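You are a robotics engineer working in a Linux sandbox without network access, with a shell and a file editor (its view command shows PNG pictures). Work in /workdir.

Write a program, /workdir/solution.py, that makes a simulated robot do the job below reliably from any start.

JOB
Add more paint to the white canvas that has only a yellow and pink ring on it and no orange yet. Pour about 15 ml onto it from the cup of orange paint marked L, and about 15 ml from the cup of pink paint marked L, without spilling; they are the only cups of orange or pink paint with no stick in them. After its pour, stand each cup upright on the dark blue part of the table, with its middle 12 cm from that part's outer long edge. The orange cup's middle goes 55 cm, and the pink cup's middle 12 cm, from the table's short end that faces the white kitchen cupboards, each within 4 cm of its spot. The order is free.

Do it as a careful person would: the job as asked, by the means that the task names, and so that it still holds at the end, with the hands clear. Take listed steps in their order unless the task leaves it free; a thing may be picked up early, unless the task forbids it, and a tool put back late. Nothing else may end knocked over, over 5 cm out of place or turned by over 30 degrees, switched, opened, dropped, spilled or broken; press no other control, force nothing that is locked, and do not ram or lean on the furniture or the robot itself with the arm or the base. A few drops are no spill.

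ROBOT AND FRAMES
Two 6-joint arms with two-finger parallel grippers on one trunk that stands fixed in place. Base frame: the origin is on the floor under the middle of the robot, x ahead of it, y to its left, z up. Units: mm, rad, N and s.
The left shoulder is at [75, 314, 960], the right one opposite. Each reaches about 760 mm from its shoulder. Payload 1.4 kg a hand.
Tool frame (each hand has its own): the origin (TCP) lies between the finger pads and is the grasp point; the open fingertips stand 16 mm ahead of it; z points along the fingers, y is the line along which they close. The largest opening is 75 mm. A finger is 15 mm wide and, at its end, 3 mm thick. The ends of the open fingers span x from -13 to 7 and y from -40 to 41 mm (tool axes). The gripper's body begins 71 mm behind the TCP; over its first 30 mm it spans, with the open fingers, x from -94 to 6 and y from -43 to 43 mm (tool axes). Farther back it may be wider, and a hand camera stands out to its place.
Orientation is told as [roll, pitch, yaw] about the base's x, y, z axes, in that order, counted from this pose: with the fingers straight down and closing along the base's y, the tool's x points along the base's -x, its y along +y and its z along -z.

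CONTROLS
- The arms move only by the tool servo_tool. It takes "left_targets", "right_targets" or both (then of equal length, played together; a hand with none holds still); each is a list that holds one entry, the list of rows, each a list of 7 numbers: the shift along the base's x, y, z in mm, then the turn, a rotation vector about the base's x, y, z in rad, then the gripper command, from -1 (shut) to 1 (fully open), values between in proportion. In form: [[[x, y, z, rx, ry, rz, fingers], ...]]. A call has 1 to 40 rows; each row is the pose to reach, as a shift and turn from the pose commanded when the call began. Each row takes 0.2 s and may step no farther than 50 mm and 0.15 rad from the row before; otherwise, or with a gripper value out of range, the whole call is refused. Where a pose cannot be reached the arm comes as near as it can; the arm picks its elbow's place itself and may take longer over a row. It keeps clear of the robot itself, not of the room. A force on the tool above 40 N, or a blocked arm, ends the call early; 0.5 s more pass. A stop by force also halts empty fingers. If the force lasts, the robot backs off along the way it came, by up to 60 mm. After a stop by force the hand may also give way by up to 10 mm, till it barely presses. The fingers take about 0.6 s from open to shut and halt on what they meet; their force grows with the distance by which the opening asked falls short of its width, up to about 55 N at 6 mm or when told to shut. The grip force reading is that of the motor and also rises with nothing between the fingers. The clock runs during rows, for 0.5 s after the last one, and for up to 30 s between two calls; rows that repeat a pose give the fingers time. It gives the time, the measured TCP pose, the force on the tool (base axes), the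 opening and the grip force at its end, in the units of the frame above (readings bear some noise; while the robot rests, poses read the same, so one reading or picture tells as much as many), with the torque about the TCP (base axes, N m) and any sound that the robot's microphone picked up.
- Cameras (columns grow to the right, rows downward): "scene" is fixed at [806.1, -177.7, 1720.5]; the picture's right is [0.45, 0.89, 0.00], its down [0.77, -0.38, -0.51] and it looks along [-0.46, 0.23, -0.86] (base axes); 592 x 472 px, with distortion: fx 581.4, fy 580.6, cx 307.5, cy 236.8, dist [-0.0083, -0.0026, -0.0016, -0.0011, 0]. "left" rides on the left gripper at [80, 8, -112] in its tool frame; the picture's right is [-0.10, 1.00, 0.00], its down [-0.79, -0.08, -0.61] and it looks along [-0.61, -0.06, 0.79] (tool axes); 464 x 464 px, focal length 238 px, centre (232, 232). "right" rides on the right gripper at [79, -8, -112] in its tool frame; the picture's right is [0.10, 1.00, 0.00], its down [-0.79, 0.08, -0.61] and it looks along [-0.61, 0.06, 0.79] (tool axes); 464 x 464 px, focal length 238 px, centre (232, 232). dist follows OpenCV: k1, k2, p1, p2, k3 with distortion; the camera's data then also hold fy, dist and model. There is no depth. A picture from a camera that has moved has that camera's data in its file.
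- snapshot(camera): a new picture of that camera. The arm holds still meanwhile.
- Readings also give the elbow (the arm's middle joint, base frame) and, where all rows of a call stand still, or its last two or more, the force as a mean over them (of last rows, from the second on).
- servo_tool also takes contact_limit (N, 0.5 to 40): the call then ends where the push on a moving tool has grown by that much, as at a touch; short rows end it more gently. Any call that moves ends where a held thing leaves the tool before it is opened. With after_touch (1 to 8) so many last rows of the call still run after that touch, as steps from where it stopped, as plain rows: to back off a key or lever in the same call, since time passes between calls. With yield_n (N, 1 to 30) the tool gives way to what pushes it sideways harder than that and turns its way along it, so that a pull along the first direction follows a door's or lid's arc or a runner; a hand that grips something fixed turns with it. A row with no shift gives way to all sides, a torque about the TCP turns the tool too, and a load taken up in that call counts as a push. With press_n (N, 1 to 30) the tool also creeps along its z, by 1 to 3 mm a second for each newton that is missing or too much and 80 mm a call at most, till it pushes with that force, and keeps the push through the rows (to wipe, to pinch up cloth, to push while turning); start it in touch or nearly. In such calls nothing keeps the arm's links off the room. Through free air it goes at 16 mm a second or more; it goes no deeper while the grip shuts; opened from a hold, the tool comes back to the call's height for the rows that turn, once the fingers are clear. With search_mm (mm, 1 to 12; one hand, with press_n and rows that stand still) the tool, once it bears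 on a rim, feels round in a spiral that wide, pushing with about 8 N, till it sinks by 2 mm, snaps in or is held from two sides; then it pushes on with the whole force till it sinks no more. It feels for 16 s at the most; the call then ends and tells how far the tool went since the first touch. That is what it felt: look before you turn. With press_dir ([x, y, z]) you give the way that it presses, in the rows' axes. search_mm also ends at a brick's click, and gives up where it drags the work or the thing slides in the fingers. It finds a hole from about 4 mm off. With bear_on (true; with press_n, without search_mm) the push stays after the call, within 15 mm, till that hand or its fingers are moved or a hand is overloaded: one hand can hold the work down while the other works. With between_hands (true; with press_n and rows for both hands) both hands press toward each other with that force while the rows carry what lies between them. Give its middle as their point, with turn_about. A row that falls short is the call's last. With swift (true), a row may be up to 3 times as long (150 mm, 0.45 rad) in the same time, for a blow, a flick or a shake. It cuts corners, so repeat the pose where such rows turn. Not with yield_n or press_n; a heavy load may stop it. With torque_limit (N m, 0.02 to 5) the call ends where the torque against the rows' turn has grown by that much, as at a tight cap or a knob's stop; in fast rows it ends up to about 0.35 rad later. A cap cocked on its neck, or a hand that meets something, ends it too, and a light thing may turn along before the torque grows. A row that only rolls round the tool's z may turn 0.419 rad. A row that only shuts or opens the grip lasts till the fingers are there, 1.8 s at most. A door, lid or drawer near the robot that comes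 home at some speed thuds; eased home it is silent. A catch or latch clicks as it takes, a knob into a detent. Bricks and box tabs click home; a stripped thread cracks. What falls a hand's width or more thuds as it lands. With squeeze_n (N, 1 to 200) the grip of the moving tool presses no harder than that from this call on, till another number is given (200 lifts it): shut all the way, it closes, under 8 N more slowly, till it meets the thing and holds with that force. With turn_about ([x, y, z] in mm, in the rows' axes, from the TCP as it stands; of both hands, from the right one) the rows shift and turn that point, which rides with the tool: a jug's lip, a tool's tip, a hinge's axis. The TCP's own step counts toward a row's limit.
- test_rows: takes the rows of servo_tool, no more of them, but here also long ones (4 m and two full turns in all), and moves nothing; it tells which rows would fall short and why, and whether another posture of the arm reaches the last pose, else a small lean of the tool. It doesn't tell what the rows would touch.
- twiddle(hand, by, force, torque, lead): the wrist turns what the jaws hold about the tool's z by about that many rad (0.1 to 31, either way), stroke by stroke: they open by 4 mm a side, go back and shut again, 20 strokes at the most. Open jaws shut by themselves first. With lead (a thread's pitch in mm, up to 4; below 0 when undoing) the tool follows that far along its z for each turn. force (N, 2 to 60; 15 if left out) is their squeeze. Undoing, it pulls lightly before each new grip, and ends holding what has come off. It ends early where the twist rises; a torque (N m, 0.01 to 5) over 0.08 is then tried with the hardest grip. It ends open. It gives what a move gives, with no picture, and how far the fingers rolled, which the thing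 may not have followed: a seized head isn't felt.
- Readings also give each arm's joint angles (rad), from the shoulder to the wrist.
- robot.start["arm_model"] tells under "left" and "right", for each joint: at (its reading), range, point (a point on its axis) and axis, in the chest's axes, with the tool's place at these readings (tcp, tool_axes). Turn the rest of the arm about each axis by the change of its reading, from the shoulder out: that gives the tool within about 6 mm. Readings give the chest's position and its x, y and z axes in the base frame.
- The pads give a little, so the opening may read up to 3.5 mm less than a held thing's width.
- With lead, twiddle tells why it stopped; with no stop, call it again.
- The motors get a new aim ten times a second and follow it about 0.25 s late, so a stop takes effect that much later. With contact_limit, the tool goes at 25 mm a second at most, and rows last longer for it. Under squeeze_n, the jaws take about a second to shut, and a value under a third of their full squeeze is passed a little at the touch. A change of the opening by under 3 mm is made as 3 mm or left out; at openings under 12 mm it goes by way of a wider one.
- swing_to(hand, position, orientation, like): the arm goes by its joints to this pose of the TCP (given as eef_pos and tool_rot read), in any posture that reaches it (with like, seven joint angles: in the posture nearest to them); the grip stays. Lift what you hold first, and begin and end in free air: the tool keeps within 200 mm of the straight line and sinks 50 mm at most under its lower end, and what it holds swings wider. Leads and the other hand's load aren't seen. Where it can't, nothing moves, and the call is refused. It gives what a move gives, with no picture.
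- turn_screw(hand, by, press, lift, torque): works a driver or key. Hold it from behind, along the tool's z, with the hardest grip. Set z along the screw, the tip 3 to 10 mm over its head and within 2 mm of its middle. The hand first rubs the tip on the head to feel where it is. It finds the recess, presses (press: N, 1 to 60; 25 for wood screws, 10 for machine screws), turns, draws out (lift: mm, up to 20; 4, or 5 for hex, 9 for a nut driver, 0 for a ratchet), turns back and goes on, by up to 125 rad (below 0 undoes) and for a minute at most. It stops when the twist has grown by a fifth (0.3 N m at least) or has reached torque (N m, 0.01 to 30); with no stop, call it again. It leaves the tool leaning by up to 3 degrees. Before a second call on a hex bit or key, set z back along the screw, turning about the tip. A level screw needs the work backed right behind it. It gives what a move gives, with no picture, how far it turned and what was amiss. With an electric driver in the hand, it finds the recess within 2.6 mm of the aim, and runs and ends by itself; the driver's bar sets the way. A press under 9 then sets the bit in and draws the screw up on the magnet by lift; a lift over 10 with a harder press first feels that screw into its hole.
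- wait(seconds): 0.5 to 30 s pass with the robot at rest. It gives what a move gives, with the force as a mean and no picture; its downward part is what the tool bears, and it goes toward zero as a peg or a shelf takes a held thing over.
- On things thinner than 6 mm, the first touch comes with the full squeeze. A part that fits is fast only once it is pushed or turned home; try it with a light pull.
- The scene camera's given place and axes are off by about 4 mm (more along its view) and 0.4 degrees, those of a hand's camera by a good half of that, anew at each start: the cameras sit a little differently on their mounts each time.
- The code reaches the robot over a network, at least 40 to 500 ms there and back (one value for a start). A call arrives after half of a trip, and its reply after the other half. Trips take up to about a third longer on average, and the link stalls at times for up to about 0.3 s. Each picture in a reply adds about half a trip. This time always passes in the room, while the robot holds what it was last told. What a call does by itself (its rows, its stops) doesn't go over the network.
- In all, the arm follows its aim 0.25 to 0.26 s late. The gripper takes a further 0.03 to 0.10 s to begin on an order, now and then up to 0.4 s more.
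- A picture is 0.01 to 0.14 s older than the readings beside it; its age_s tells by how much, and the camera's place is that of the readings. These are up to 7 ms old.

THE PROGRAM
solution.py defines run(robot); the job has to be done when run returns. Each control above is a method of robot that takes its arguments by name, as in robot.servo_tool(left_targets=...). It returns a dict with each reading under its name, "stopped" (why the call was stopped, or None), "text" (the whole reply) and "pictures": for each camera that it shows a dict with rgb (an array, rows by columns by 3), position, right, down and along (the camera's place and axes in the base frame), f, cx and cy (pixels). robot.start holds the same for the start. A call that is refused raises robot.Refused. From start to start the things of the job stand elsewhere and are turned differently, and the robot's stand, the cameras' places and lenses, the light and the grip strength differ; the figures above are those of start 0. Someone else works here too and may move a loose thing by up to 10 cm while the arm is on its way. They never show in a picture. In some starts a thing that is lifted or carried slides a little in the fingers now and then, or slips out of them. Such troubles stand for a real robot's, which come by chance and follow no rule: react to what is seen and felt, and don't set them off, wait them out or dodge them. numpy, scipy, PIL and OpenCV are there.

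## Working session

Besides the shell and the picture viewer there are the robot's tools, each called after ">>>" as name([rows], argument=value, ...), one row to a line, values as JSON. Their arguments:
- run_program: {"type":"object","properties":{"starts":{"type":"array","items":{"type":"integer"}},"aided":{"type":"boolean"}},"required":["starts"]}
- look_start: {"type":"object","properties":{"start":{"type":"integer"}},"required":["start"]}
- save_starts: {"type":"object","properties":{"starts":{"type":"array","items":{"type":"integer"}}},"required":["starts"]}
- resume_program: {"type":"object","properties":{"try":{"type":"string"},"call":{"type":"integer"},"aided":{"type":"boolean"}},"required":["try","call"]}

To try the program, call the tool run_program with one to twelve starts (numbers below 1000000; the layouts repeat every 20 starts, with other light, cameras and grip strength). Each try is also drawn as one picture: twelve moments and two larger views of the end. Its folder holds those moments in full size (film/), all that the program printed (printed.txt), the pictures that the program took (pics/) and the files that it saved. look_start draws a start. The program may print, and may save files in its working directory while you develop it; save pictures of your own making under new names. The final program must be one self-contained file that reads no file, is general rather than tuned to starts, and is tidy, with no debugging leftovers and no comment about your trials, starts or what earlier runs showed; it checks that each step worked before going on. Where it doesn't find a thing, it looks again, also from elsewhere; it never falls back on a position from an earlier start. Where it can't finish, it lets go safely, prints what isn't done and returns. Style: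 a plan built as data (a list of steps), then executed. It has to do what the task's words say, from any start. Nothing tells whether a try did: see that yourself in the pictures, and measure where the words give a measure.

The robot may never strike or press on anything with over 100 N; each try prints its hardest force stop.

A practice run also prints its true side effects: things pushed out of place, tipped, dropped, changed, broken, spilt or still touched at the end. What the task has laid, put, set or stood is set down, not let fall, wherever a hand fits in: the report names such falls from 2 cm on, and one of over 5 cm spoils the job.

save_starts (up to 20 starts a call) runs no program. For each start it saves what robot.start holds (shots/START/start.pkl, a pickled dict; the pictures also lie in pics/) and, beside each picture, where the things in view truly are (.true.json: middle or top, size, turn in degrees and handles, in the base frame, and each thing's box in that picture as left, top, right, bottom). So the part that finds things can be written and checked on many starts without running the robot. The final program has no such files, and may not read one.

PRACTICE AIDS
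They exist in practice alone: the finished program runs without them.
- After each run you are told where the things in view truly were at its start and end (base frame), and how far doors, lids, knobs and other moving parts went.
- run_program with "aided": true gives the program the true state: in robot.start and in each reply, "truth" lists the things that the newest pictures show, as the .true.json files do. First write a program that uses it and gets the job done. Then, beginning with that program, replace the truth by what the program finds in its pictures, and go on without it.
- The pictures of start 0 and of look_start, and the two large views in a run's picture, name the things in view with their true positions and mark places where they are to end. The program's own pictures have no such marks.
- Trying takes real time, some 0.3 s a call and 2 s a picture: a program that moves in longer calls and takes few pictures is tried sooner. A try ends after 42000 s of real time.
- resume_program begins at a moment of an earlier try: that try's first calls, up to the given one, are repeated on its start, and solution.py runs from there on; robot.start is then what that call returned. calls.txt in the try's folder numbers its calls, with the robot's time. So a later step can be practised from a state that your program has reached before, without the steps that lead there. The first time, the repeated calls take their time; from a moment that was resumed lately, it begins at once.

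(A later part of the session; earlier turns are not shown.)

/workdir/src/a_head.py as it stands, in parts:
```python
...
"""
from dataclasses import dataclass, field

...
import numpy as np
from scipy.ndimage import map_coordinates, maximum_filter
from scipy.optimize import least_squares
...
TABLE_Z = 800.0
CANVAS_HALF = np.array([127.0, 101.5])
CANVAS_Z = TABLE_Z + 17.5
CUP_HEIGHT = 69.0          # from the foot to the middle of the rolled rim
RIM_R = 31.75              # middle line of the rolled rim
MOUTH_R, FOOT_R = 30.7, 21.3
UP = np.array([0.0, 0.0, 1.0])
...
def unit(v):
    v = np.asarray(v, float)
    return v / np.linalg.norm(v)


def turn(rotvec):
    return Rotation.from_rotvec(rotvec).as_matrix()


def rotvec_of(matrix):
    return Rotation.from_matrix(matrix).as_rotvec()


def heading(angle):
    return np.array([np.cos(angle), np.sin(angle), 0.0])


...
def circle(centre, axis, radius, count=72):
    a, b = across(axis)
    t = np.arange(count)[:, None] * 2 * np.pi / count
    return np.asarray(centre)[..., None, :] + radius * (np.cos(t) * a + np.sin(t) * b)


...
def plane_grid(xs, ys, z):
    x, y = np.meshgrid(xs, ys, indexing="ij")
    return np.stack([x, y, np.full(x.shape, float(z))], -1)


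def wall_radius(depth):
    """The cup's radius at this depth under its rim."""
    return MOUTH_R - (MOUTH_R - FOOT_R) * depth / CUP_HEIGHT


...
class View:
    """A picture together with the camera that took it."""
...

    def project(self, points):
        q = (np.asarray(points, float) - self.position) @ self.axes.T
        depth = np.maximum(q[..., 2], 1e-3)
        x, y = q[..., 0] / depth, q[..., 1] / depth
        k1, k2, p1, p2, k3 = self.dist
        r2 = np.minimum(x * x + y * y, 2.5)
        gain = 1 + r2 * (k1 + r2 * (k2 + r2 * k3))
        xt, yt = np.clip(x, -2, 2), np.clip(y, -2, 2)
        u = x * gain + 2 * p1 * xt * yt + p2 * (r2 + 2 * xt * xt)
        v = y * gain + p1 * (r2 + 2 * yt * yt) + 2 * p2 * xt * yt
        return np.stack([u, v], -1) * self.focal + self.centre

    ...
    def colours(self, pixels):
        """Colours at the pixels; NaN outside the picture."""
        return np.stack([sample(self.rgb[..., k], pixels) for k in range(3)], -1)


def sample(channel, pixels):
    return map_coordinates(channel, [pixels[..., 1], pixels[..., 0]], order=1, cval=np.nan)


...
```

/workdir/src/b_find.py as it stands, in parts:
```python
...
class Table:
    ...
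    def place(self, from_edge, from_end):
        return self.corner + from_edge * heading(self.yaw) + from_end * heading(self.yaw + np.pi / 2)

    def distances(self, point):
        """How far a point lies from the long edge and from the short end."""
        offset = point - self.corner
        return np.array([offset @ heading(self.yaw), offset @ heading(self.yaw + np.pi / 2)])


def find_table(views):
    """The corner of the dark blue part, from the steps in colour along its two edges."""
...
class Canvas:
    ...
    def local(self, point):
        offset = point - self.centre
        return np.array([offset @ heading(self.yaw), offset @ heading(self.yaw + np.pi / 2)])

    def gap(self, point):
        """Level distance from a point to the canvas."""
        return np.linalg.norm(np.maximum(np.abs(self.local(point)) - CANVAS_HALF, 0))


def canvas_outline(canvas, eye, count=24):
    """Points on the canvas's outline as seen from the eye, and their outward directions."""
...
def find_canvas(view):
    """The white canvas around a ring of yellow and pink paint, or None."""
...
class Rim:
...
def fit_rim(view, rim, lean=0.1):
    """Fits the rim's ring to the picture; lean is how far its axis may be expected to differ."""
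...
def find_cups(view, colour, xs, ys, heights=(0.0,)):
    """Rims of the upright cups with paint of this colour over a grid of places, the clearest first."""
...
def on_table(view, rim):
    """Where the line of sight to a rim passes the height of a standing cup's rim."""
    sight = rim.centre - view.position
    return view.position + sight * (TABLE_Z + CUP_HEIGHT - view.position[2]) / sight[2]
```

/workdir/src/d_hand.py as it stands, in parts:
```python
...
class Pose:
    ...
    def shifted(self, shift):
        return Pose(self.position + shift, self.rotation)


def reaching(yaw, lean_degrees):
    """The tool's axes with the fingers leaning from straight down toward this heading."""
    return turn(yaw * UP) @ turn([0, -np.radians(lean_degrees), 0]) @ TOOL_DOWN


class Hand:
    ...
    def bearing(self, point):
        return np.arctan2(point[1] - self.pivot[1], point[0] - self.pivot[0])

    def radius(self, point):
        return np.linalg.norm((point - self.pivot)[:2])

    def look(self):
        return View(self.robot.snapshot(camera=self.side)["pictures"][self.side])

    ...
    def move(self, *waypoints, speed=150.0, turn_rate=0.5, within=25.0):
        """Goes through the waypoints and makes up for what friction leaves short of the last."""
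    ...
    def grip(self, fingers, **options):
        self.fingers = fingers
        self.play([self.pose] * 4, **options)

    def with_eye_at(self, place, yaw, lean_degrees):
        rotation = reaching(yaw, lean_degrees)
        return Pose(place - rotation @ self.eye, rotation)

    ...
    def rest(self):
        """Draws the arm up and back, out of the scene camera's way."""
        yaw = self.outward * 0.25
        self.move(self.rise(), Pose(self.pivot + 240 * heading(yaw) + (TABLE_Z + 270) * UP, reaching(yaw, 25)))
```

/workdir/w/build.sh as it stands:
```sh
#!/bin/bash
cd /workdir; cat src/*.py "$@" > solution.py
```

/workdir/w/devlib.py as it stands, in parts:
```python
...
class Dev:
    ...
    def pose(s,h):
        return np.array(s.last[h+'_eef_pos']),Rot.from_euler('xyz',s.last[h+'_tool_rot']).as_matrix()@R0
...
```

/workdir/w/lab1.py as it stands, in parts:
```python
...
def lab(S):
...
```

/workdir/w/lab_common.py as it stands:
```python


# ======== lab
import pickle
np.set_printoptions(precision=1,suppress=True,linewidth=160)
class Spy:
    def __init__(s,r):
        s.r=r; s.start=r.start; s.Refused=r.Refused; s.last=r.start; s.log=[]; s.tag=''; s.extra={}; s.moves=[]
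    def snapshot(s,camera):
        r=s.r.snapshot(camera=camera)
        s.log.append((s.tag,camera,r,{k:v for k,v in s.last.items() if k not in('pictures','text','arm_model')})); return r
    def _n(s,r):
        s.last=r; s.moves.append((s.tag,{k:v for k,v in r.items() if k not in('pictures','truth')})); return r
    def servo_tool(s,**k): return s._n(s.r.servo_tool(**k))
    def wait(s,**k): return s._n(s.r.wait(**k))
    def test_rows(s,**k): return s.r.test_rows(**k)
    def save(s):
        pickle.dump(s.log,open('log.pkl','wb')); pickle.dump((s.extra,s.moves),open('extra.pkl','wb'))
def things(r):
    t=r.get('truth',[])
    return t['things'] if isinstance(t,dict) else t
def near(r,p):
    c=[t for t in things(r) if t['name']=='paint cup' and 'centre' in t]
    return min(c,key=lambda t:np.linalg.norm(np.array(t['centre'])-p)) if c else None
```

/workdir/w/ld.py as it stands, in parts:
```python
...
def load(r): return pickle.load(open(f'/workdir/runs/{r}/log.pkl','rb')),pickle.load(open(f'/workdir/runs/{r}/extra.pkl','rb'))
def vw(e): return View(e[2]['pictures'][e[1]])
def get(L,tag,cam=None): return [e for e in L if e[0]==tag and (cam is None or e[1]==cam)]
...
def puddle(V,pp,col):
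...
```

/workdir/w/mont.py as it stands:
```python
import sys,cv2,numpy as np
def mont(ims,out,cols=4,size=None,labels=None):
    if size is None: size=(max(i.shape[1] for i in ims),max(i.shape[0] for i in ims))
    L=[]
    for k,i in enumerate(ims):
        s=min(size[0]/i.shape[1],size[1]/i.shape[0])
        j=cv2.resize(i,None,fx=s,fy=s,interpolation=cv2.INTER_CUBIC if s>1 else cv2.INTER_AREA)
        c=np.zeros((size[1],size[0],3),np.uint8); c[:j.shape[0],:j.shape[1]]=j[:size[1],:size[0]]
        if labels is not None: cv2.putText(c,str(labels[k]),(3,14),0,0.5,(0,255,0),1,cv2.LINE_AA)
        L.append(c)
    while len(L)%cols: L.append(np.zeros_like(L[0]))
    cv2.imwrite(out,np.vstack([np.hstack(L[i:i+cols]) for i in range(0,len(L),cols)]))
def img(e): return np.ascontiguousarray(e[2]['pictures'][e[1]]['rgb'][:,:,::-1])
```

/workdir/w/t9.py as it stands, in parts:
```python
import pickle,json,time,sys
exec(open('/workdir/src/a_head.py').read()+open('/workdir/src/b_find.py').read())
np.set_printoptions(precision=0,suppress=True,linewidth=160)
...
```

View /workdir/w/a.png

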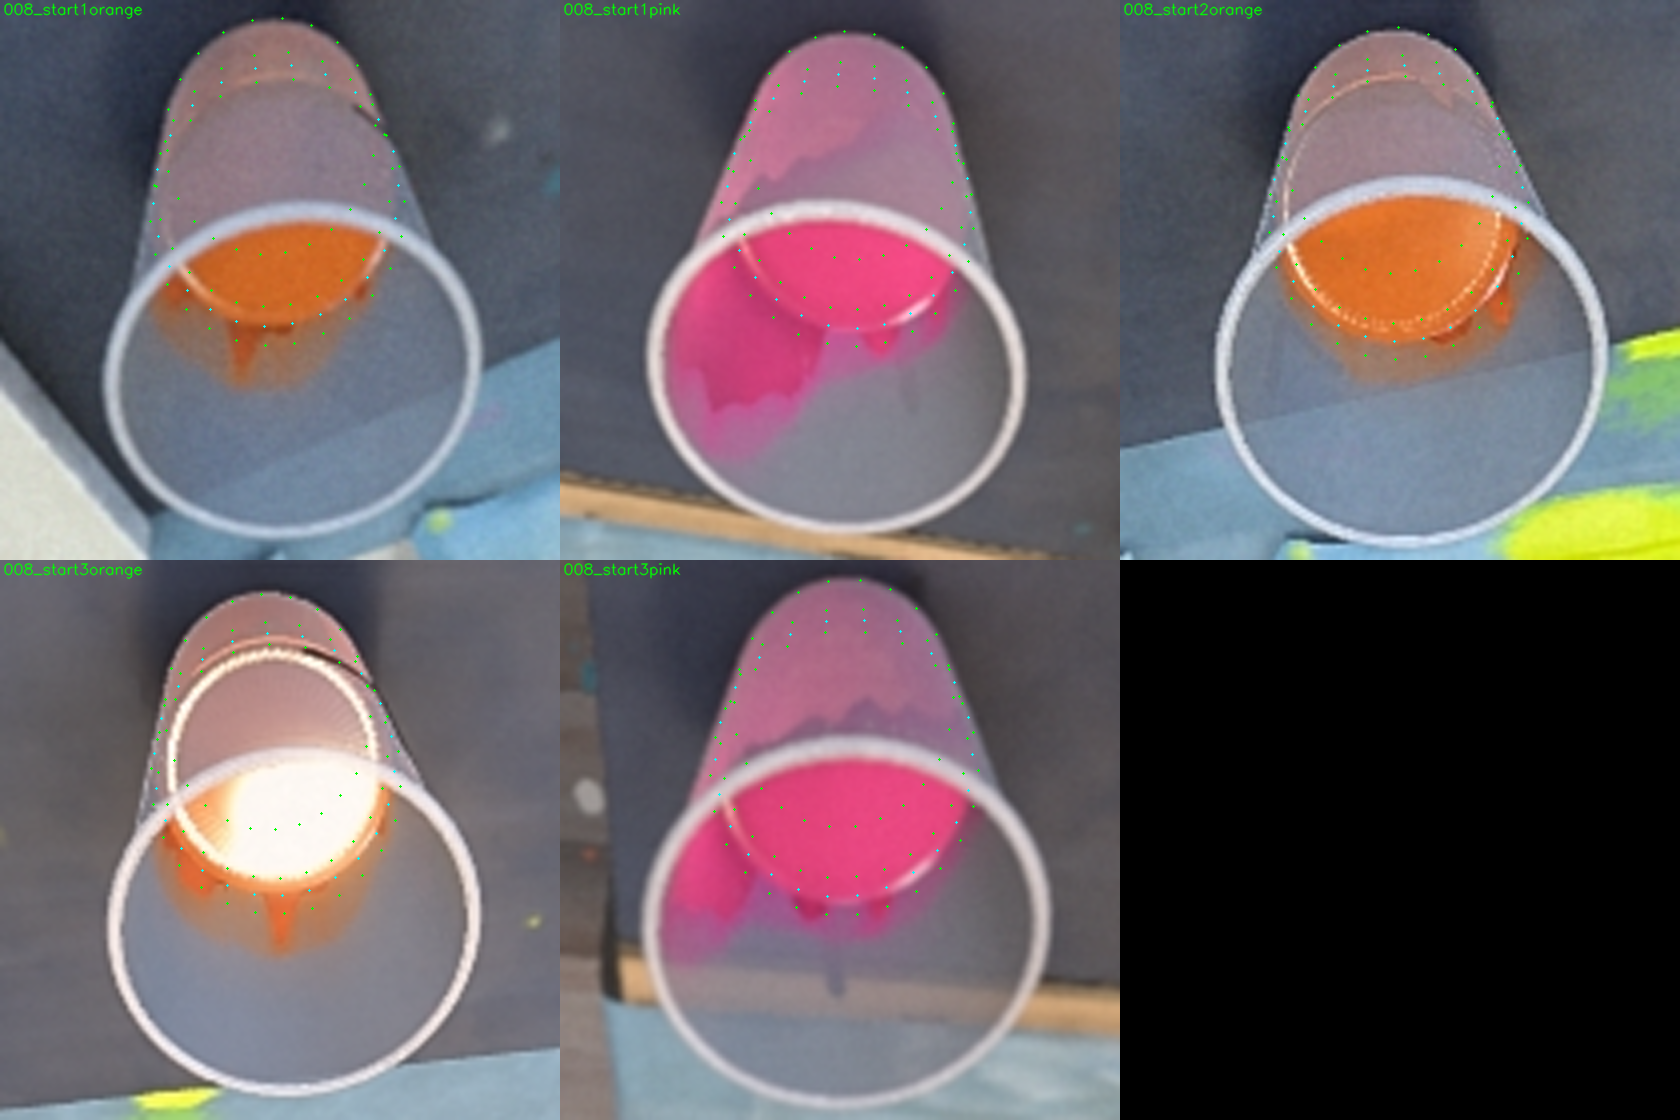

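```bash
cd /workdir; cat > src/c_paint.py <<'E'


# ---------------------------------------------------------------- measuring paint

def cup_content(view, rim):
    """Millilitres in a standing cup, from the far edge of the paint's surface."""
    away = unit(np.cross(rim.axis, np.cross(rim.centre - view.position, rim.axis)))
    t = np.linspace(-0.9, 0.9, 31)[:, None]
    spokes = np.cos(t) * away + np.sin(t) * np.cross(rim.axis, away)
    depths = np.arange(15.0, 66.0, 0.1)[:, None, None]
    red = sample(view.rgb[..., 0], view.project(rim.centre - depths * rim.axis + wall_radius(depths) * spokes))
    rise = np.nan_to_num(np.median(red[24:] - red[:-24], axis=1))
    depth = depths[12 + rise.argmax(), 0, 0]
    top = wall_radius(depth)
    return np.pi * (CUP_HEIGHT - depth) * (top ** 2 + top * FOOT_R + FOOT_R ** 2) / 3000


def aligned(view, canvas):
    """The view with its camera's pose put right by the canvas's outline, or None if that isn't found."""
    points, outward = canvas_outline(canvas, view.position, 30)
    red = view.rgb[..., 0]

    def contrast(inner, outer):
        return np.nan_to_num((inner - outer) / (inner + outer + 10))

    coarse = np.radians(np.arange(-9, 9.1, 0.75))
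    spins = np.stack(np.meshgrid(coarse, coarse, coarse[::3]), -1).reshape(-1, 3) @ view.axes
    inner, outer = (sample(red, view.project((points[::3] + band * outward[::3] - view.position) @ turn(spins)
                                             + view.position)) for band in (-8, 8))
    x = np.r_[spins[np.clip(contrast(inner, outer), -0.2, 0.3).mean(1).argmax()], 0, 0, 0]
    for reach in (10.0, 5.0, 3.0):
        trial = view.moved(x[:3], x[3:])
        pixels = trial.project(points)
        along = trial.project(points + np.cross(UP, outward)) - pixels
        normals = along[:, ::-1] * [1, -1] / np.linalg.norm(along, axis=1, keepdims=True)
        normals *= np.sign(((trial.project(points + outward) - pixels) * normals).sum(1))[:, None]
        offsets = np.arange(-reach - 1.5, reach + 1.6, 0.25)
        profile = sample(red, pixels[:, None] + offsets[:, None] * normals[:, None])
        drop = np.nan_to_num(profile[:, :-12] - profile[:, 12:]) * (contrast(profile[:, :-12], profile[:, 12:]) > 0.15)
        seen = drop.max(1) > 15
        found = pixels + offsets[6 + drop.argmax(1), None] * normals
        fit = least_squares(lambda x: np.r_[((view.moved(x[:3], x[3:]).project(points) - found) * normals).sum(1)[seen],
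                                            x[:3] / 0.1, x[3:] / 15], x, loss="cauchy", x_scale=[0.01] * 3 + [3] * 3)
        x = fit.x
    return view.moved(x[:3], x[3:]) if (np.abs(fit.fun[:-6]) < 1.5).sum() > 0.55 * len(points) else None


def paint_map(view, canvas, points):
    """For points on the canvas: hue in degrees, red being 0, and how strong the colour is."""
    margin = canvas.points(plane_grid(np.linspace(-1, 1, 21), (-0.9, 0.9), 0)[..., :2] * (CANVAS_HALF - 8))
    white = np.nanmedian(view.colours(view.project(margin)).reshape(-1, 3), 0)
    r, g, b = np.moveaxis(view.colours(view.project(points)) / white, -1, 0)
    hue = np.degrees(np.arctan2(np.sqrt(3) * (g - b), 2 * r - g - b))
    return hue, np.hypot(np.sqrt(3) * (g - b), 2 * r - g - b) / (2 * r + 0.2)


@dataclass
class Pool:
    centre: np.ndarray
    area: float = 0.0
    seen: float = 1.0      # share of its edge that the picture shows
    edge: np.ndarray = None


def find_pool(view, canvas, colour, aim, hidden=None):
    """The round pool of fresh paint about the aim; hidden marks the pixels that something covers."""
    def classify(points):
        hue, strength = paint_map(view, canvas, points)
        covered = np.isnan(hue)
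        if hidden is not None:
            covered |= np.nan_to_num(sample(hidden, view.project(points))) > 0.1
        own = (hue > 0) & (hue < 45) if colour == "orange" else (hue > -70) & (hue <= 0)
        tinted = (strength > 0.22) & ~covered
        return own & tinted, ~own & tinted, covered

    aim = np.array([aim[0], aim[1], CANVAS_Z + 3])
    grid = aim + plane_grid(np.arange(-24, 25.0), np.arange(-24, 25.0), 0)
    solid = cv2.erode(classify(grid)[0].astype(np.uint8), np.ones((7, 7), np.uint8)) > 0
    solid &= np.linalg.norm(grid - aim, axis=-1) < 24
    if solid.sum() < 20:
        return Pool(aim)
    centre = grid[solid].mean(0)
    angles, radii = np.arange(72) * np.pi / 36, np.arange(0.25, 80, 0.5)
    spokes = np.array([heading(angle) for angle in angles])
    for _ in range(3):
        own, other, covered = classify(centre + radii[:, None] * spokes[:, None])
        other = np.cumsum(other, 1) > 2
        inner = (radii * (own & ~other)).max(1) + 0.25
        outer = np.where(other.any(1), radii[other.argmax(1)] - 1.25, np.inf)
        sure = outer - inner < 4
        if sure.mean() < 0.4:
            sure = ~(covered & (np.abs(radii - inner[:, None]) < 2)).any(1)
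        if sure.sum() < 12:
            return Pool(centre, 0.0, 0.0)
        reach = np.interp(angles, angles[sure], median_filter(inner[sure], 7, mode="wrap"), period=2 * np.pi)
        edge = centre + reach[:, None] * spokes
        centre = centre + (edge - centre).mean(0) * 1.5
    return Pool(centre, np.pi * np.mean(reach ** 2), sure.mean(), edge)
E
python3 - <<'E'
import re
p='/workdir/src/a_head.py'; s=open(p).read()
s=s.replace("from dataclasses import dataclass, field","import copy\nfrom dataclasses import dataclass").replace("map_coordinates, maximum_filter","map_coordinates, maximum_filter, median_filter")
s=s.replace('''    def project(self, points):''','''    def moved(self, spin, shift):
        """The same picture, with the camera thought of as turned and shifted."""
        view = copy.copy(self)
        view.axes, view.position = self.axes @ turn(spin).T, self.position + shift
        return view

    def project(self, points):''')
open(p,'w').write(s)
E
cd w; cat > t12.py <<'E'
from ld import *
import time
for r in ('008_start1','008_start2','008_start3'):
    L,(X,M)=load(r)
    for col in ('orange','pink'):
        if col+' rim' in X: print(r,col,round(cup_content(vw(get(L,col+' look')[-1]),Rim(*X[col+' rim'])),1))
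L=pickle.load(open('/workdir/runs/006_start0/log.pkl','rb'))
C=Canvas(np.array([435,79,817.5]),np.radians(19)); ims=[];lab=[]
for tag,cam,col in (('ref','right','orange'),('76+4','right','orange'),('back','right','orange'),('top','left','orange'),('back','left','pink'),('top','right','pink')):
    e=get(L,tag,cam)[0]; V=vw(e); t0=time.time(); A=aligned(V,C); print(tag,cam,A and (np.degrees(rotvec_of(A.axes.T@V.axes)),A.position-V.position),time.time()-t0)
    if A is None: continue
    g=C.points(plane_grid(np.arange(-150,150,.6),np.arange(-150,150,.6),0)[...,:2]); im=np.nan_to_num(A.colours(A.project(g)))[...,::-1].astype(np.uint8).copy()
    P=find_pool(A,C,col,C.centre); print(P.area,P.seen,C.local(P.centre))
    if P.edge is not None:
        for p in P.edge: q=(C.local(p)+150)/.6; cv2.circle(im,(int(q[1]),int(q[0])),1,(255,0,0),-1)
    cv2.rectangle(im,(int((150-101.5)/.6),int(23/.6)),(int((150+101.5)/.6),int(277/.6)),(0,255,0),1)
    ims.append(im); lab.append(tag+cam)
mont(ims,'a.png',3,None,lab)
E
python3 t12.py
```

```text
008_start1 orange 30.0
008_start1 pink 31.4
008_start2 orange 31.4
008_start3 orange 29.3
008_start3 pink 33.9
ref right (array([ 1.3,  0.5, -1.1]), array([-1.9, -1.9, -1.1])) 0.06344485282897949
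0.0 1.0 [0. 0.]
76+4 right (array([ 1.2,  0.4, -1. ]), array([-2.6, -1.4, -1.2])) 0.05460333824157715
7035.135871708738 1.0 [-32.9  13.6]
back right (array([ 1.2,  0.4, -1. ]), array([-2.5, -1.5, -1.2])) 0.046562910079956055
5962.8628478995015 1.0 [-31.4  13.8]
top left (array([2.7, 0.5, 0.9]), array([ 3.8, -3.7,  3.7])) 0.04237961769104004
3751.705218547886 0.7222222222222222 [-22.2  -0.7]
back left (array([1. , 1.4, 1.7]), array([-14.4,  16.6,  -0.7])) 0.05588054656982422
8893.656302762853 0.7777777777777778 [15.9 12.1]
top right (array([ 3.7, -2.4, -1.5]), array([2.3, 4.2, 7.8])) 0.045720577239990234
6799.139540654151 0.9444444444444444 [30.5  4.1]
```

View /workdir/w/a.png

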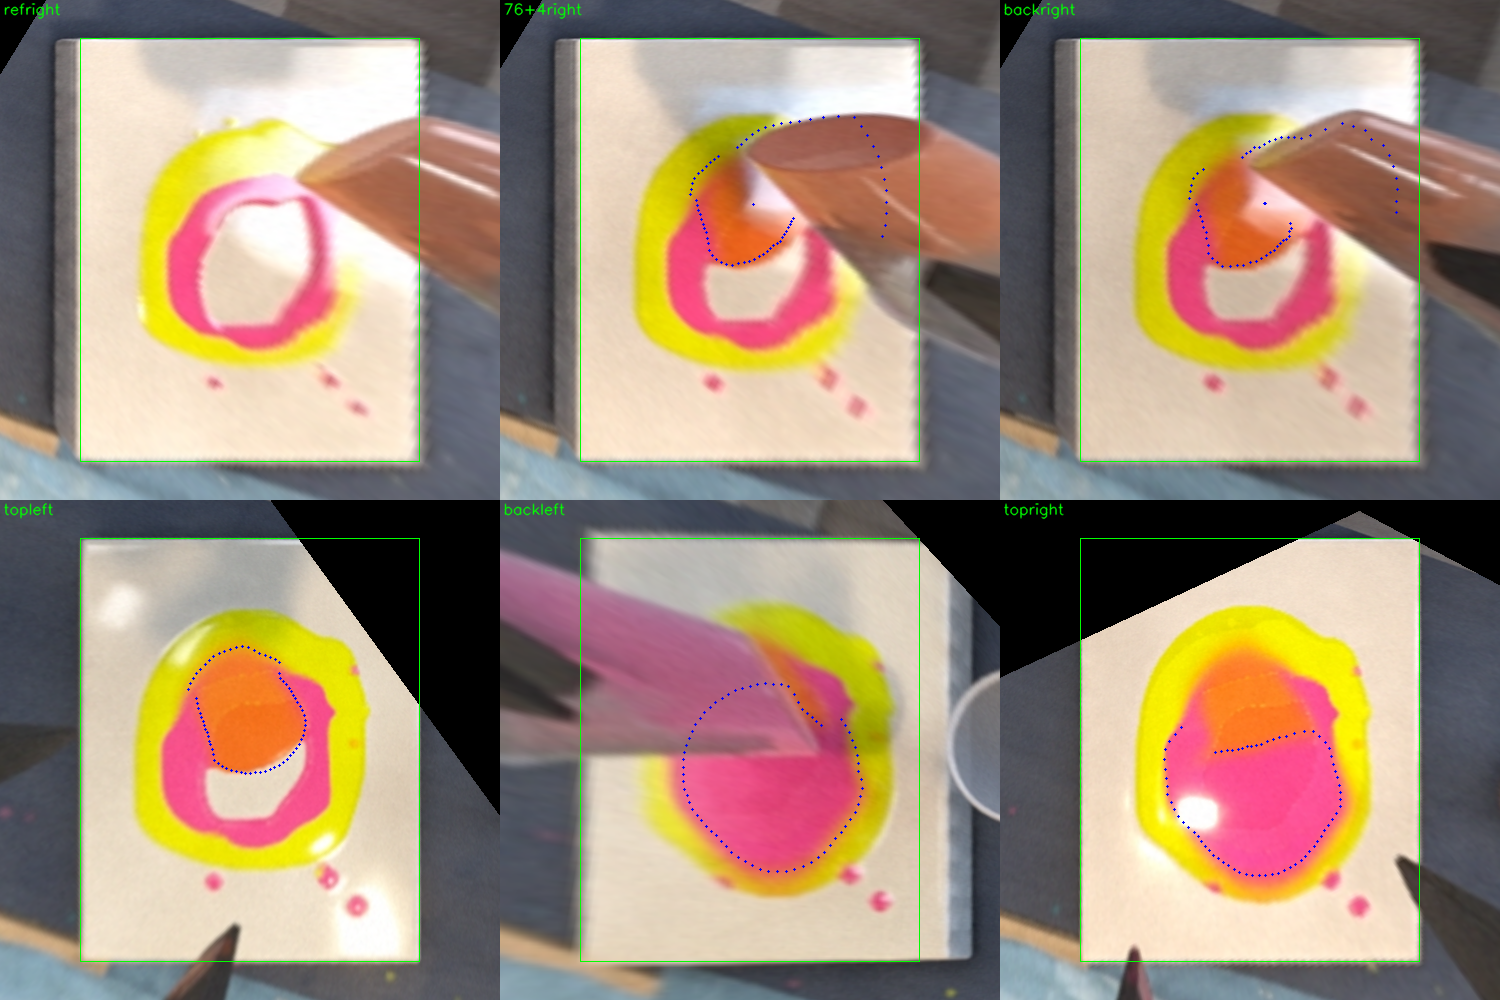

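```bash
cd /workdir; cat > w/lab2.py <<'E'
PSI=np.radians(30)
def tipped(hand,hold,lip,bearing,tilt):
    c,a=hold; f=unit(np.cross([0,1,0],a)); f*=np.sign(f[2]); l=f*np.cos(PSI)+np.cross(a,f)*np.sin(PSI)*hand.outward
    t=np.radians(tilt); aw=np.sin(t)*heading(bearing)+np.cos(t)*UP; lw=np.cos(t)*heading(bearing)-np.sin(t)*UP
    R=np.array([lw,np.cross(aw,lw),aw]).T@np.array([l,np.cross(a,l),a])
    return Pose(lip+max(0,70*np.cos(t)-9*np.sin(t))*UP-R@(c+31*l),R)
def cover(view,h,hold):
    c=h.pose.position+h.pose.rotation@hold[0]; a=h.pose.rotation@hold[1]
    pts=np.concatenate([circle(c+8*a,a,RIM_R+9,24),circle(c-77*a,a,FOOT_R+9,24)])
    m=np.zeros(view.white.shape,np.float32); cv2.fillConvexPoly(m,cv2.convexHull(view.project(pts).round().astype(np.int32)),1.0); return m
def ring_middle(view,C):
    g=C.centre+plane_grid(np.arange(-80,81,2.),np.arange(-80,81,2.),0); hue,st=paint_map(view,C,g); m=((hue>-70)&(hue<0)&(st>0.15)).astype(np.float32)
    r=np.hypot(*np.mgrid[-25:26,-25:26])*2.; k=((r>32)&(r<48))-1.0*(r<28); s=cv2.filter2D(m,-1,k.astype(np.float32),borderType=cv2.BORDER_CONSTANT)[28:53,28:53]
    return g[28:53,28:53][np.unravel_index(s.argmax(),s.shape)]
def run(robot):
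    S=Spy(robot)
    try: lab(S)
    finally: S.save()
def pick(S,h,col,V,C):
    R=find_cups(V,col,np.arange(200,800,2.),np.arange(-480,600,2.)); c=min((on_table(V,r) for r in R if C.gap(on_table(V,r))>15),key=lambda p:p[0])
    for k in range(4):
        y=h.bearing(c); f=heading(y); lean=30 if h.radius(c)<560 else 38
        h.move(h.rise(),h.with_eye_at(c-115*f+140*UP,y,lean)); S.tag=col+' look'; W=h.look()
        R=find_cups(W,col,c[0]+np.arange(-130,130,2.),c[1]+np.arange(-130,130,2.),(-10,0,10))
        rim=fit_rim(W,min(R,key=lambda r:np.linalg.norm(r.centre-c)),0.2); d=np.linalg.norm((rim.centre-c)[:2]); c=rim.centre
        if d<25: break
        print('MOVED',d)
    S.extra[col+' rim']=(rim.centre,rim.axis); v0=cup_content(W,rim)
    n=rim.axis; fix=turn(np.cross(UP,n)); Rg=fix@reaching(y,50); f=fix@f
    h.move(Pose(c-25*f+45*n,Rg)); S.tag=col+' pre'; h.look()
    h.move(Pose(c-35*f+10*n,Rg),Pose(c-35*f-21*n,Rg),speed=70,within=3); S.tag=col+' low'; h.look()
    h.move(Pose(c-4*f-21*n,Rg),speed=50,within=3); S.tag=col+' at'; h.look()
    ct=h.pose.rotation.T@(c-h.pose.position); at=h.pose.rotation.T@n
    ct[1]=0; at[1]=0; hold=(ct,unit(at)); S.extra[col+' hold']=hold
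    h.grip(-1,squeeze_n=8); w0=h.width; S.tag=col+' shut'; h.look()
    h.move(h.pose.shifted(55*UP),speed=60); S.tag=col+' lift'; h.look(); print(col,'v0',round(v0,1),'w',w0,h.width)
    return c,hold
def lab(S):
    H={'orange':Hand(S,'left'),'pink':Hand(S,'right')}
    for h in H.values(): h.rest()
    S.tag='survey'; V=View(S.snapshot('scene')['pictures']['scene'])
    sc,T=find_table([V]); C=find_canvas(V); aim=ring_middle(V,C); S.extra['C']=(C.centre,C.yaw); print('table',round(sc,2),T.corner[:2],np.degrees(T.yaw),'aim',C.local(aim))
    rng=np.random.default_rng(int(abs(V.position[0])*10))
    for col,h in H.items():
        o=H['pink' if col=='orange' else 'orange']
        c,hold=pick(S,h,col,V,C)
        if CANVAS:
            y=h.bearing(aim); b0=y+h.outward*PSI; b1=y+h.outward*np.radians(97); lip=aim+10*heading(b1); lip[2]=CANVAS_Z+42
            path=lambda ts:[tipped(h,hold,lip,b0+(b1-b0)*min(t/50,1),t) for t in ts]
            vy=b1+h.outward*np.radians(38); o.move(o.with_eye_at(aim*[1,1,0]-270*heading(vy)+(CANVAS_Z+200)*UP,vy,37))
            S.tag=col+' ref'; A=aligned(o.look(),C); S.extra[col+' aim']=aim.copy(); S.extra[col+' b']=b1
            h.move(*path(range(0,51,10)),speed=100,turn_rate=0.35); S.tag=col+' ready'; h.look()
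            th=62; target=rng.uniform(12,18); out=[]; h.move(*path([56,th]),turn_rate=0.15)
            while th<92:
                S.tag=col+' pour'; W=o.look(); t=near(S.log[-1][2],lip); W.axes,W.position=A.axes,A.position
                P=find_pool(W,C,col,aim,cover(W,h,hold)); v=P.area*3.2e-3; out.append(f"{th:.1f}/{t['tilt']}:{v:.1f}({P.seen:.1f})")
                if v>target-0.5: break
                th+=2 if v<0.5 else np.clip((target-v)/3.2,0.7,2.5); h.move(*path([th]),turn_rate=0.1); h.wait(3 if v<0.5 else 5)
            print(' '.join(out)); S.tag=col+' end'; h.look(); S.snapshot('scene')
            h.move(*path([th-10,th-20,45]),turn_rate=0.5); h.wait(3); h.move(path([45])[0].shifted(70*UP)); h.wait(5)
            S.tag=col+' after'; W=o.look(); W.axes,W.position=A.axes,A.position; P=find_pool(W,C,col,aim,cover(W,h,hold)); h.look(); S.snapshot('scene')
            e=P.centre-aim; print('target',round(target,1),'after',round(P.area),round(P.seen,2),'off',np.array([e@heading(b1),e@heading(b1-h.outward*np.pi/2)]),'w',h.width); aim=P.centre
            h.move(*[p.shifted(70*UP) for p in path([30,20,10,0])],speed=100); o.rest()
        pp=c*[1,1,0]+TABLE_Z*UP; y=h.bearing(pp)
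        if h.radius(pp)>540: pp=pp-(h.radius(pp)-540)*heading(y)
        while C.gap(pp)<75: pp[1]+=5*h.outward
        if T.distances(pp)[1]<90: pp[1]+=90-T.distances(pp)[1]
        lip=pp+45*UP+10*heading(y+h.outward*1.6); b0=y+h.outward*PSI; b1=y+h.outward*np.radians(95)
        path=lambda ts:[tipped(h,hold,lip,b0+(b1-b0)*min(t/50,1),t) for t in ts]
        h.move(*path(range(0,51,10)),speed=100,turn_rate=0.35)
        h.move(*path([60,70]),turn_rate=0.2);  h.move(*path([80,90,100,108]),turn_rate=0.05); h.wait(25)
        h.move(*path([100,90,80,70,60,50]),turn_rate=0.4); h.wait(2); h.move(*path([40,30,20,10,0]),speed=100)
        g=T.place(120,120 if col=='pink' else 550); g=g+CUP_HEIGHT*UP
        Rp=reaching(h.bearing(g),50); Rp=turn(np.cross(Rp@hold[1],UP))@Rp; P=Pose(g-Rp@hold[0],Rp)
        h.move(P.shifted(150*UP)); h.wait(10); S.tag=col+' puddle'; S.snapshot('scene'); S.extra[col+' pp']=pp
        h.move(P.shifted(20*UP)); h.move(P.shifted(-3*UP),speed=25,within=3); S.tag=col+' down'; h.look()
        h.grip(1); f=heading(h.bearing(g)); h.move(h.pose.shifted(-35*f+5*UP),speed=50)
        if CANVAS:
            y=h.bearing(aim); h.move(h.rise(),h.with_eye_at(aim*[1,1,0]-170*heading(y)+(CANVAS_Z+245)*UP,y,18)); S.tag=col+' top'; h.look()
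        h.rest(); S.tag=col+' rest'; V=View(S.snapshot('scene')['pictures']['scene'])
E
echo "CANVAS=True" > w/flag.py; w/build.sh w/lab_common.py w/lab2.py w/flag.py; python3 -c "import solution"
```

```text
(no output)
```

>>> run_program(starts=[1,2,3], aided=true)

```text
start 1: the program ran to its end; ended at 514 s after 203 calls; force stops 0; side effects: spilled 10 ml or g; something was spilt; picture: runs/009_start1/film.png
truly, at the start (base frame, mm): paint cup middle [506.0, 137.0, 835.0], turned 155.0 degrees; ring patterned canvas middle [454.0, -39.0, 809.0], turned 91.0 degrees; paint cup middle [492.0, -241.0, 835.0], turned -146.0 degrees; paint cup middle [728.0, -263.0, 837.0], turned -90.0 degrees; yellow-tipped cup-a stirring stick middle [735.0, -248.0, 856.0], turned -114.0 degrees; paint cup middle [721.0, 203.0, 837.0], turned -90.0 degrees; paint cup middle [720.0, -177.0, 837.0], turned -90.0 degrees; orange-tipped cup-a stirring stick middle [725.0, -161.0, 856.0], turned -108.0 degrees; paint cup middle [723.0, 136.0, 837.0], turned -90.0 degrees; paint cup middle [756.0, 458.0, 837.0], turned -90.0 degrees; paint cup middle [747.0, 530.0, 837.0], turned -90.0 degrees; orange-tipped cup-p stirring stick middle [760.0, 537.0, 854.0], turned -150.0 degrees
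truly, at the end (base frame, mm): paint cup middle [406.0, 167.0, 835.0], turned 159.0 degrees; ring patterned canvas middle [454.0, -39.0, 809.0], turned 91.0 degrees; paint cup middle [404.0, -251.0, 835.0], turned -146.0 degrees
table 0.85 [ 285.3 -373.5] 0.5 aim [-4.  -1.9]
orange v0 30.0 w 53.5 53.5
62.0/60:0.0(1.0) 64.0/62:0.0(1.0) 66.0/65:0.0(1.0) 68.0/66:0.0(1.0) 70.0/68:0.0(1.0) 72.0/70:0.0(1.0) 74.0/72:0.0(1.0) 76.0/74:4.9(0.9) 78.5/76:7.0(0.9) 81.0/79:7.7(0.8) 83.3/81:7.3(0.9) 85.7/83:10.5(0.9) 87.1/85:11.8(0.9) 88.1/85:12.9(0.9) 88.8/86:13.0(1.0) 89.5/87:12.9(1.0) 90.2/88:12.9(1.0) 90.9/88:12.8(1.0) 91.6/89:12.9(1.0)
target 15.0 after 4189 0.97 off [-13.4  10.9] w 53.5
pink v0 32.5 w 51.8 51.8
62.0/60:0.0(1.0) 64.0/62:0.0(1.0) 66.0/64:0.0(1.0) 68.0/66:0.0(1.0) 70.0/67:0.0(1.0) 72.0/69:0.0(1.0) 74.0/71:2.7(0.6) 76.5/74:5.3(0.6) 79.0/76:7.3(0.6) 81.5/79:8.5(0.5) 84.0/81:9.4(0.5) 86.4/84:10.2(0.5) 88.6/86:12.0(0.6) 90.3/88:13.5(0.5) 91.4/88:14.6(0.6)
target 17.2 after 5807 1.0 off [ 22.9 -16.5] w 51.5

start 2: the program ran to its end; ended at 526 s after 191 calls; force stops 0; side effects: spilled 18 ml or g; something was spilt; picture: runs/009_start2/film.png
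truly, at the start (base frame, mm): paint cup middle [579.0, 236.0, 835.0], turned -9.0 degrees; ring patterned canvas middle [471.0, 40.0, 808.0], turned -101.0 degrees; pouring table top [796.0, 284.0, 800.0], turned -90.0 degrees; paint cup middle [580.0, -195.0, 835.0], turned 34.0 degrees; pink-tipped cup-g stirring stick middle [758.0, 189.0, 854.0], turned -12.0 degrees; paint cup middle [771.0, 253.0, 837.0], turned -90.0 degrees; orange-tipped cup-g stirring stick middle [784.0, 323.0, 856.0], turned 99.0 degrees; paint cup middle [781.0, 339.0, 837.0], turned -90.0 degrees; paint cup middle [773.0, 186.0, 837.0], turned -90.0 degrees; paint cup middle [778.0, 441.0, 837.0], turned -90.0 degrees; paint cup middle [770.0, -127.0, 837.0], turned -90.0 degrees; pink-tipped cup-p stirring stick middle [790.0, 428.0, 856.0], turned 132.0 degrees; orange-tipped cup-a stirring stick middle [775.0, -111.0, 856.0], turned -108.0 degrees; yellow-tipped cup-p stirring stick middle [794.0, 499.0, 854.0], turned 36.0 degrees
truly, at the end (base frame, mm): paint cup middle [454.0, 234.0, 835.0], turned -13.0 degrees; ring patterned canvas middle [471.0, 40.0, 808.0], turned -101.0 degrees; pouring table top [796.0, 284.0, 800.0], turned -90.0 degrees; paint cup middle [463.0, -206.0, 835.0], turned 37.0 degrees
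table 0.67 [ 342. -324.] 0.0 aim [-3.9 -0.8]
orange v0 31.0 w 51.8 51.8
62.0/59:0.0(1.0) 64.0/61:0.0(1.0) 66.0/63:0.0(1.0) 68.0/65:0.0(1.0) 70.0/67:0.0(1.0) 72.0/69:0.0(1.0) 74.0/71:2.7(0.9) 76.5/73:5.2(0.4) 79.0/76:7.6(0.8) 81.5/79:8.3(0.8) 83.8/81:8.8(0.8) 85.9/83:9.1(0.8) 87.9/85:11.4(0.9) 89.3/86:12.7(0.9) 90.2/87:13.4(0.9) 90.9/88:13.2(0.9) 91.6/89:13.3(0.8)
target 15.6 after 4867 0.97 off [-0.6 15.8] w 51.8
pink v0 36.7 w 50.6 50.6
62.0/59:0.0(1.0) 64.0/61:0.0(1.0) 66.0/63:0.0(1.0) 68.0/65:0.0(1.0) 70.0/67:0.0(1.0) 72.0/69:2.6(1.0) 74.5/71:7.6(0.8) 76.1/73:8.9(0.7) 77.4/74:10.7(0.7) 78.1/75:11.7(0.6) 78.8/76:11.8(0.7) 79.5/76:12.9(0.7)
target 12.8 after 4654 1.0 off [19.9  4.6] w 50.6

start 3: the program ran to its end; ended at 556 s after 208 calls; force stops 0; side effects: spilled 11 ml or g; something was spilt; picture: runs/009_start3/film.png
truly, at the start (base frame, mm): paint cup middle [531.0, 330.0, 835.0], turned -165.0 degrees; ring patterned canvas middle [454.0, -49.0, 808.0], turned 97.0 degrees; paint cup middle [588.0, -278.0, 835.0], turned 177.0 degrees; paint cup middle [772.0, -278.0, 837.0], turned -90.0 degrees; pink-tipped cup-a stirring stick middle [786.0, -275.0, 854.0], turned -168.0 degrees; paint cup middle [778.0, -213.0, 837.0], turned -90.0 degrees; yellow-tipped cup-a stirring stick middle [785.0, -198.0, 856.0], turned -114.0 degrees; paint cup middle [770.0, -127.0, 837.0], turned -90.0 degrees; orange-tipped cup-a stirring stick middle [775.0, -111.0, 856.0], turned -108.0 degrees
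truly, at the end (base frame, mm): paint cup middle [469.0, 224.0, 835.0], turned 175.0 degrees; ring patterned canvas middle [454.0, -49.0, 808.0], turned 97.0 degrees; paint cup middle [456.0, -210.0, 835.0], turned -169.0 degrees
table 0.57 [ 340.9 -333. ] 0.5 aim [-4.2 -1.4]
orange v0 29.8 w 52.4 52.4
62.0/57:0.0(1.0) 64.0/59:0.0(1.0) 66.0/61:0.0(1.0) 68.0/63:0.0(1.0) 70.0/65:0.0(1.0) 72.0/67:0.0(1.0) 74.0/69:0.0(1.0) 76.0/71:2.4(0.5) 78.5/74:5.3(0.9) 80.7/76:6.6(0.8) 82.4/78:8.0(0.9) 83.8/79:8.3(0.9) 85.0/80:8.7(0.9) 86.2/81:9.2(1.0) 87.1/82:9.1(1.0) 88.1/83:9.2(1.0) 89.1/84:9.3(1.0) 90.1/85:11.9(1.0)
target 12.3 after 4070 1.0 off [-8.6 17.4] w 52.4
pink v0 33.9 w 51.0 50.7
62.0/64:0.0(1.0) 64.0/67:0.0(1.0) 66.0/68:0.0(1.0) 68.0/70:2.7(0.7) 70.5/73:5.9(0.6) 73.0/74:8.2(0.5) 75.5/77:10.2(0.6) 77.9/79:9.0(0.6) 80.4/81:10.5(0.5) 82.7/84:13.5(0.5) 84.1/85:14.5(0.5) 85.2/86:14.8(0.5) 86.2/87:15.4(0.5) 86.9/88:16.4(0.5) 87.6/88:17.0(0.5) 88.3/89:16.7(0.5) 89.0/90:18.2(0.5)
target 17.9 after 7068 0.83 off [35.4 -6.1] w 50.4
```

```bash
cd /workdir/w; cat > t13.py <<'E'
from ld import *
ims=[];lab=[]
def ortho(A,C,half=110,st=.6):
    g=C.points(plane_grid(np.arange(-half,half,st),np.arange(-half,half,st),0)[...,:2])+3*UP
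    return np.nan_to_num(A.colours(A.project(g)))[...,::-1].astype(np.uint8).copy()
for r in sys.argv[1:]:
    L,(X,M)=load(r); C=Canvas(*X['C'])
    for col,o in (('orange','right'),('pink','left')):
        A_,rgb=puddle(vw(get(L,col+' puddle')[0]),X[col+' pp'],col); print(r,col,round(A_),round(25.3*(A_/7000)**1.25,1))
        A=aligned(vw(get(L,col+' ref')[0]),C); P=get(L,col+' pour')
        for e in (P[len(P)*2//3],get(L,col+' after',o)[0]):
            W=vw(e); W.axes,W.position=A.axes,A.position; ims.append(ortho(W,C)); lab.append(r+e[0])
        W=aligned(vw(get(L,col+' top')[0]),C); ims.append(ortho(W,C)); lab.append('top')
mont(ims,'a.png',6,(330,330),lab)
E
python3 t13.py 009_start1 009_start2 009_start3
```

```text
009_start1 orange 1605 4.0
009_start1 pink 1702 4.3
009_start2 orange 1296 3.1
009_start2 pink 3926 12.3
009_start3 orange 1600 4.0
009_start3 pink 944 2.1
```

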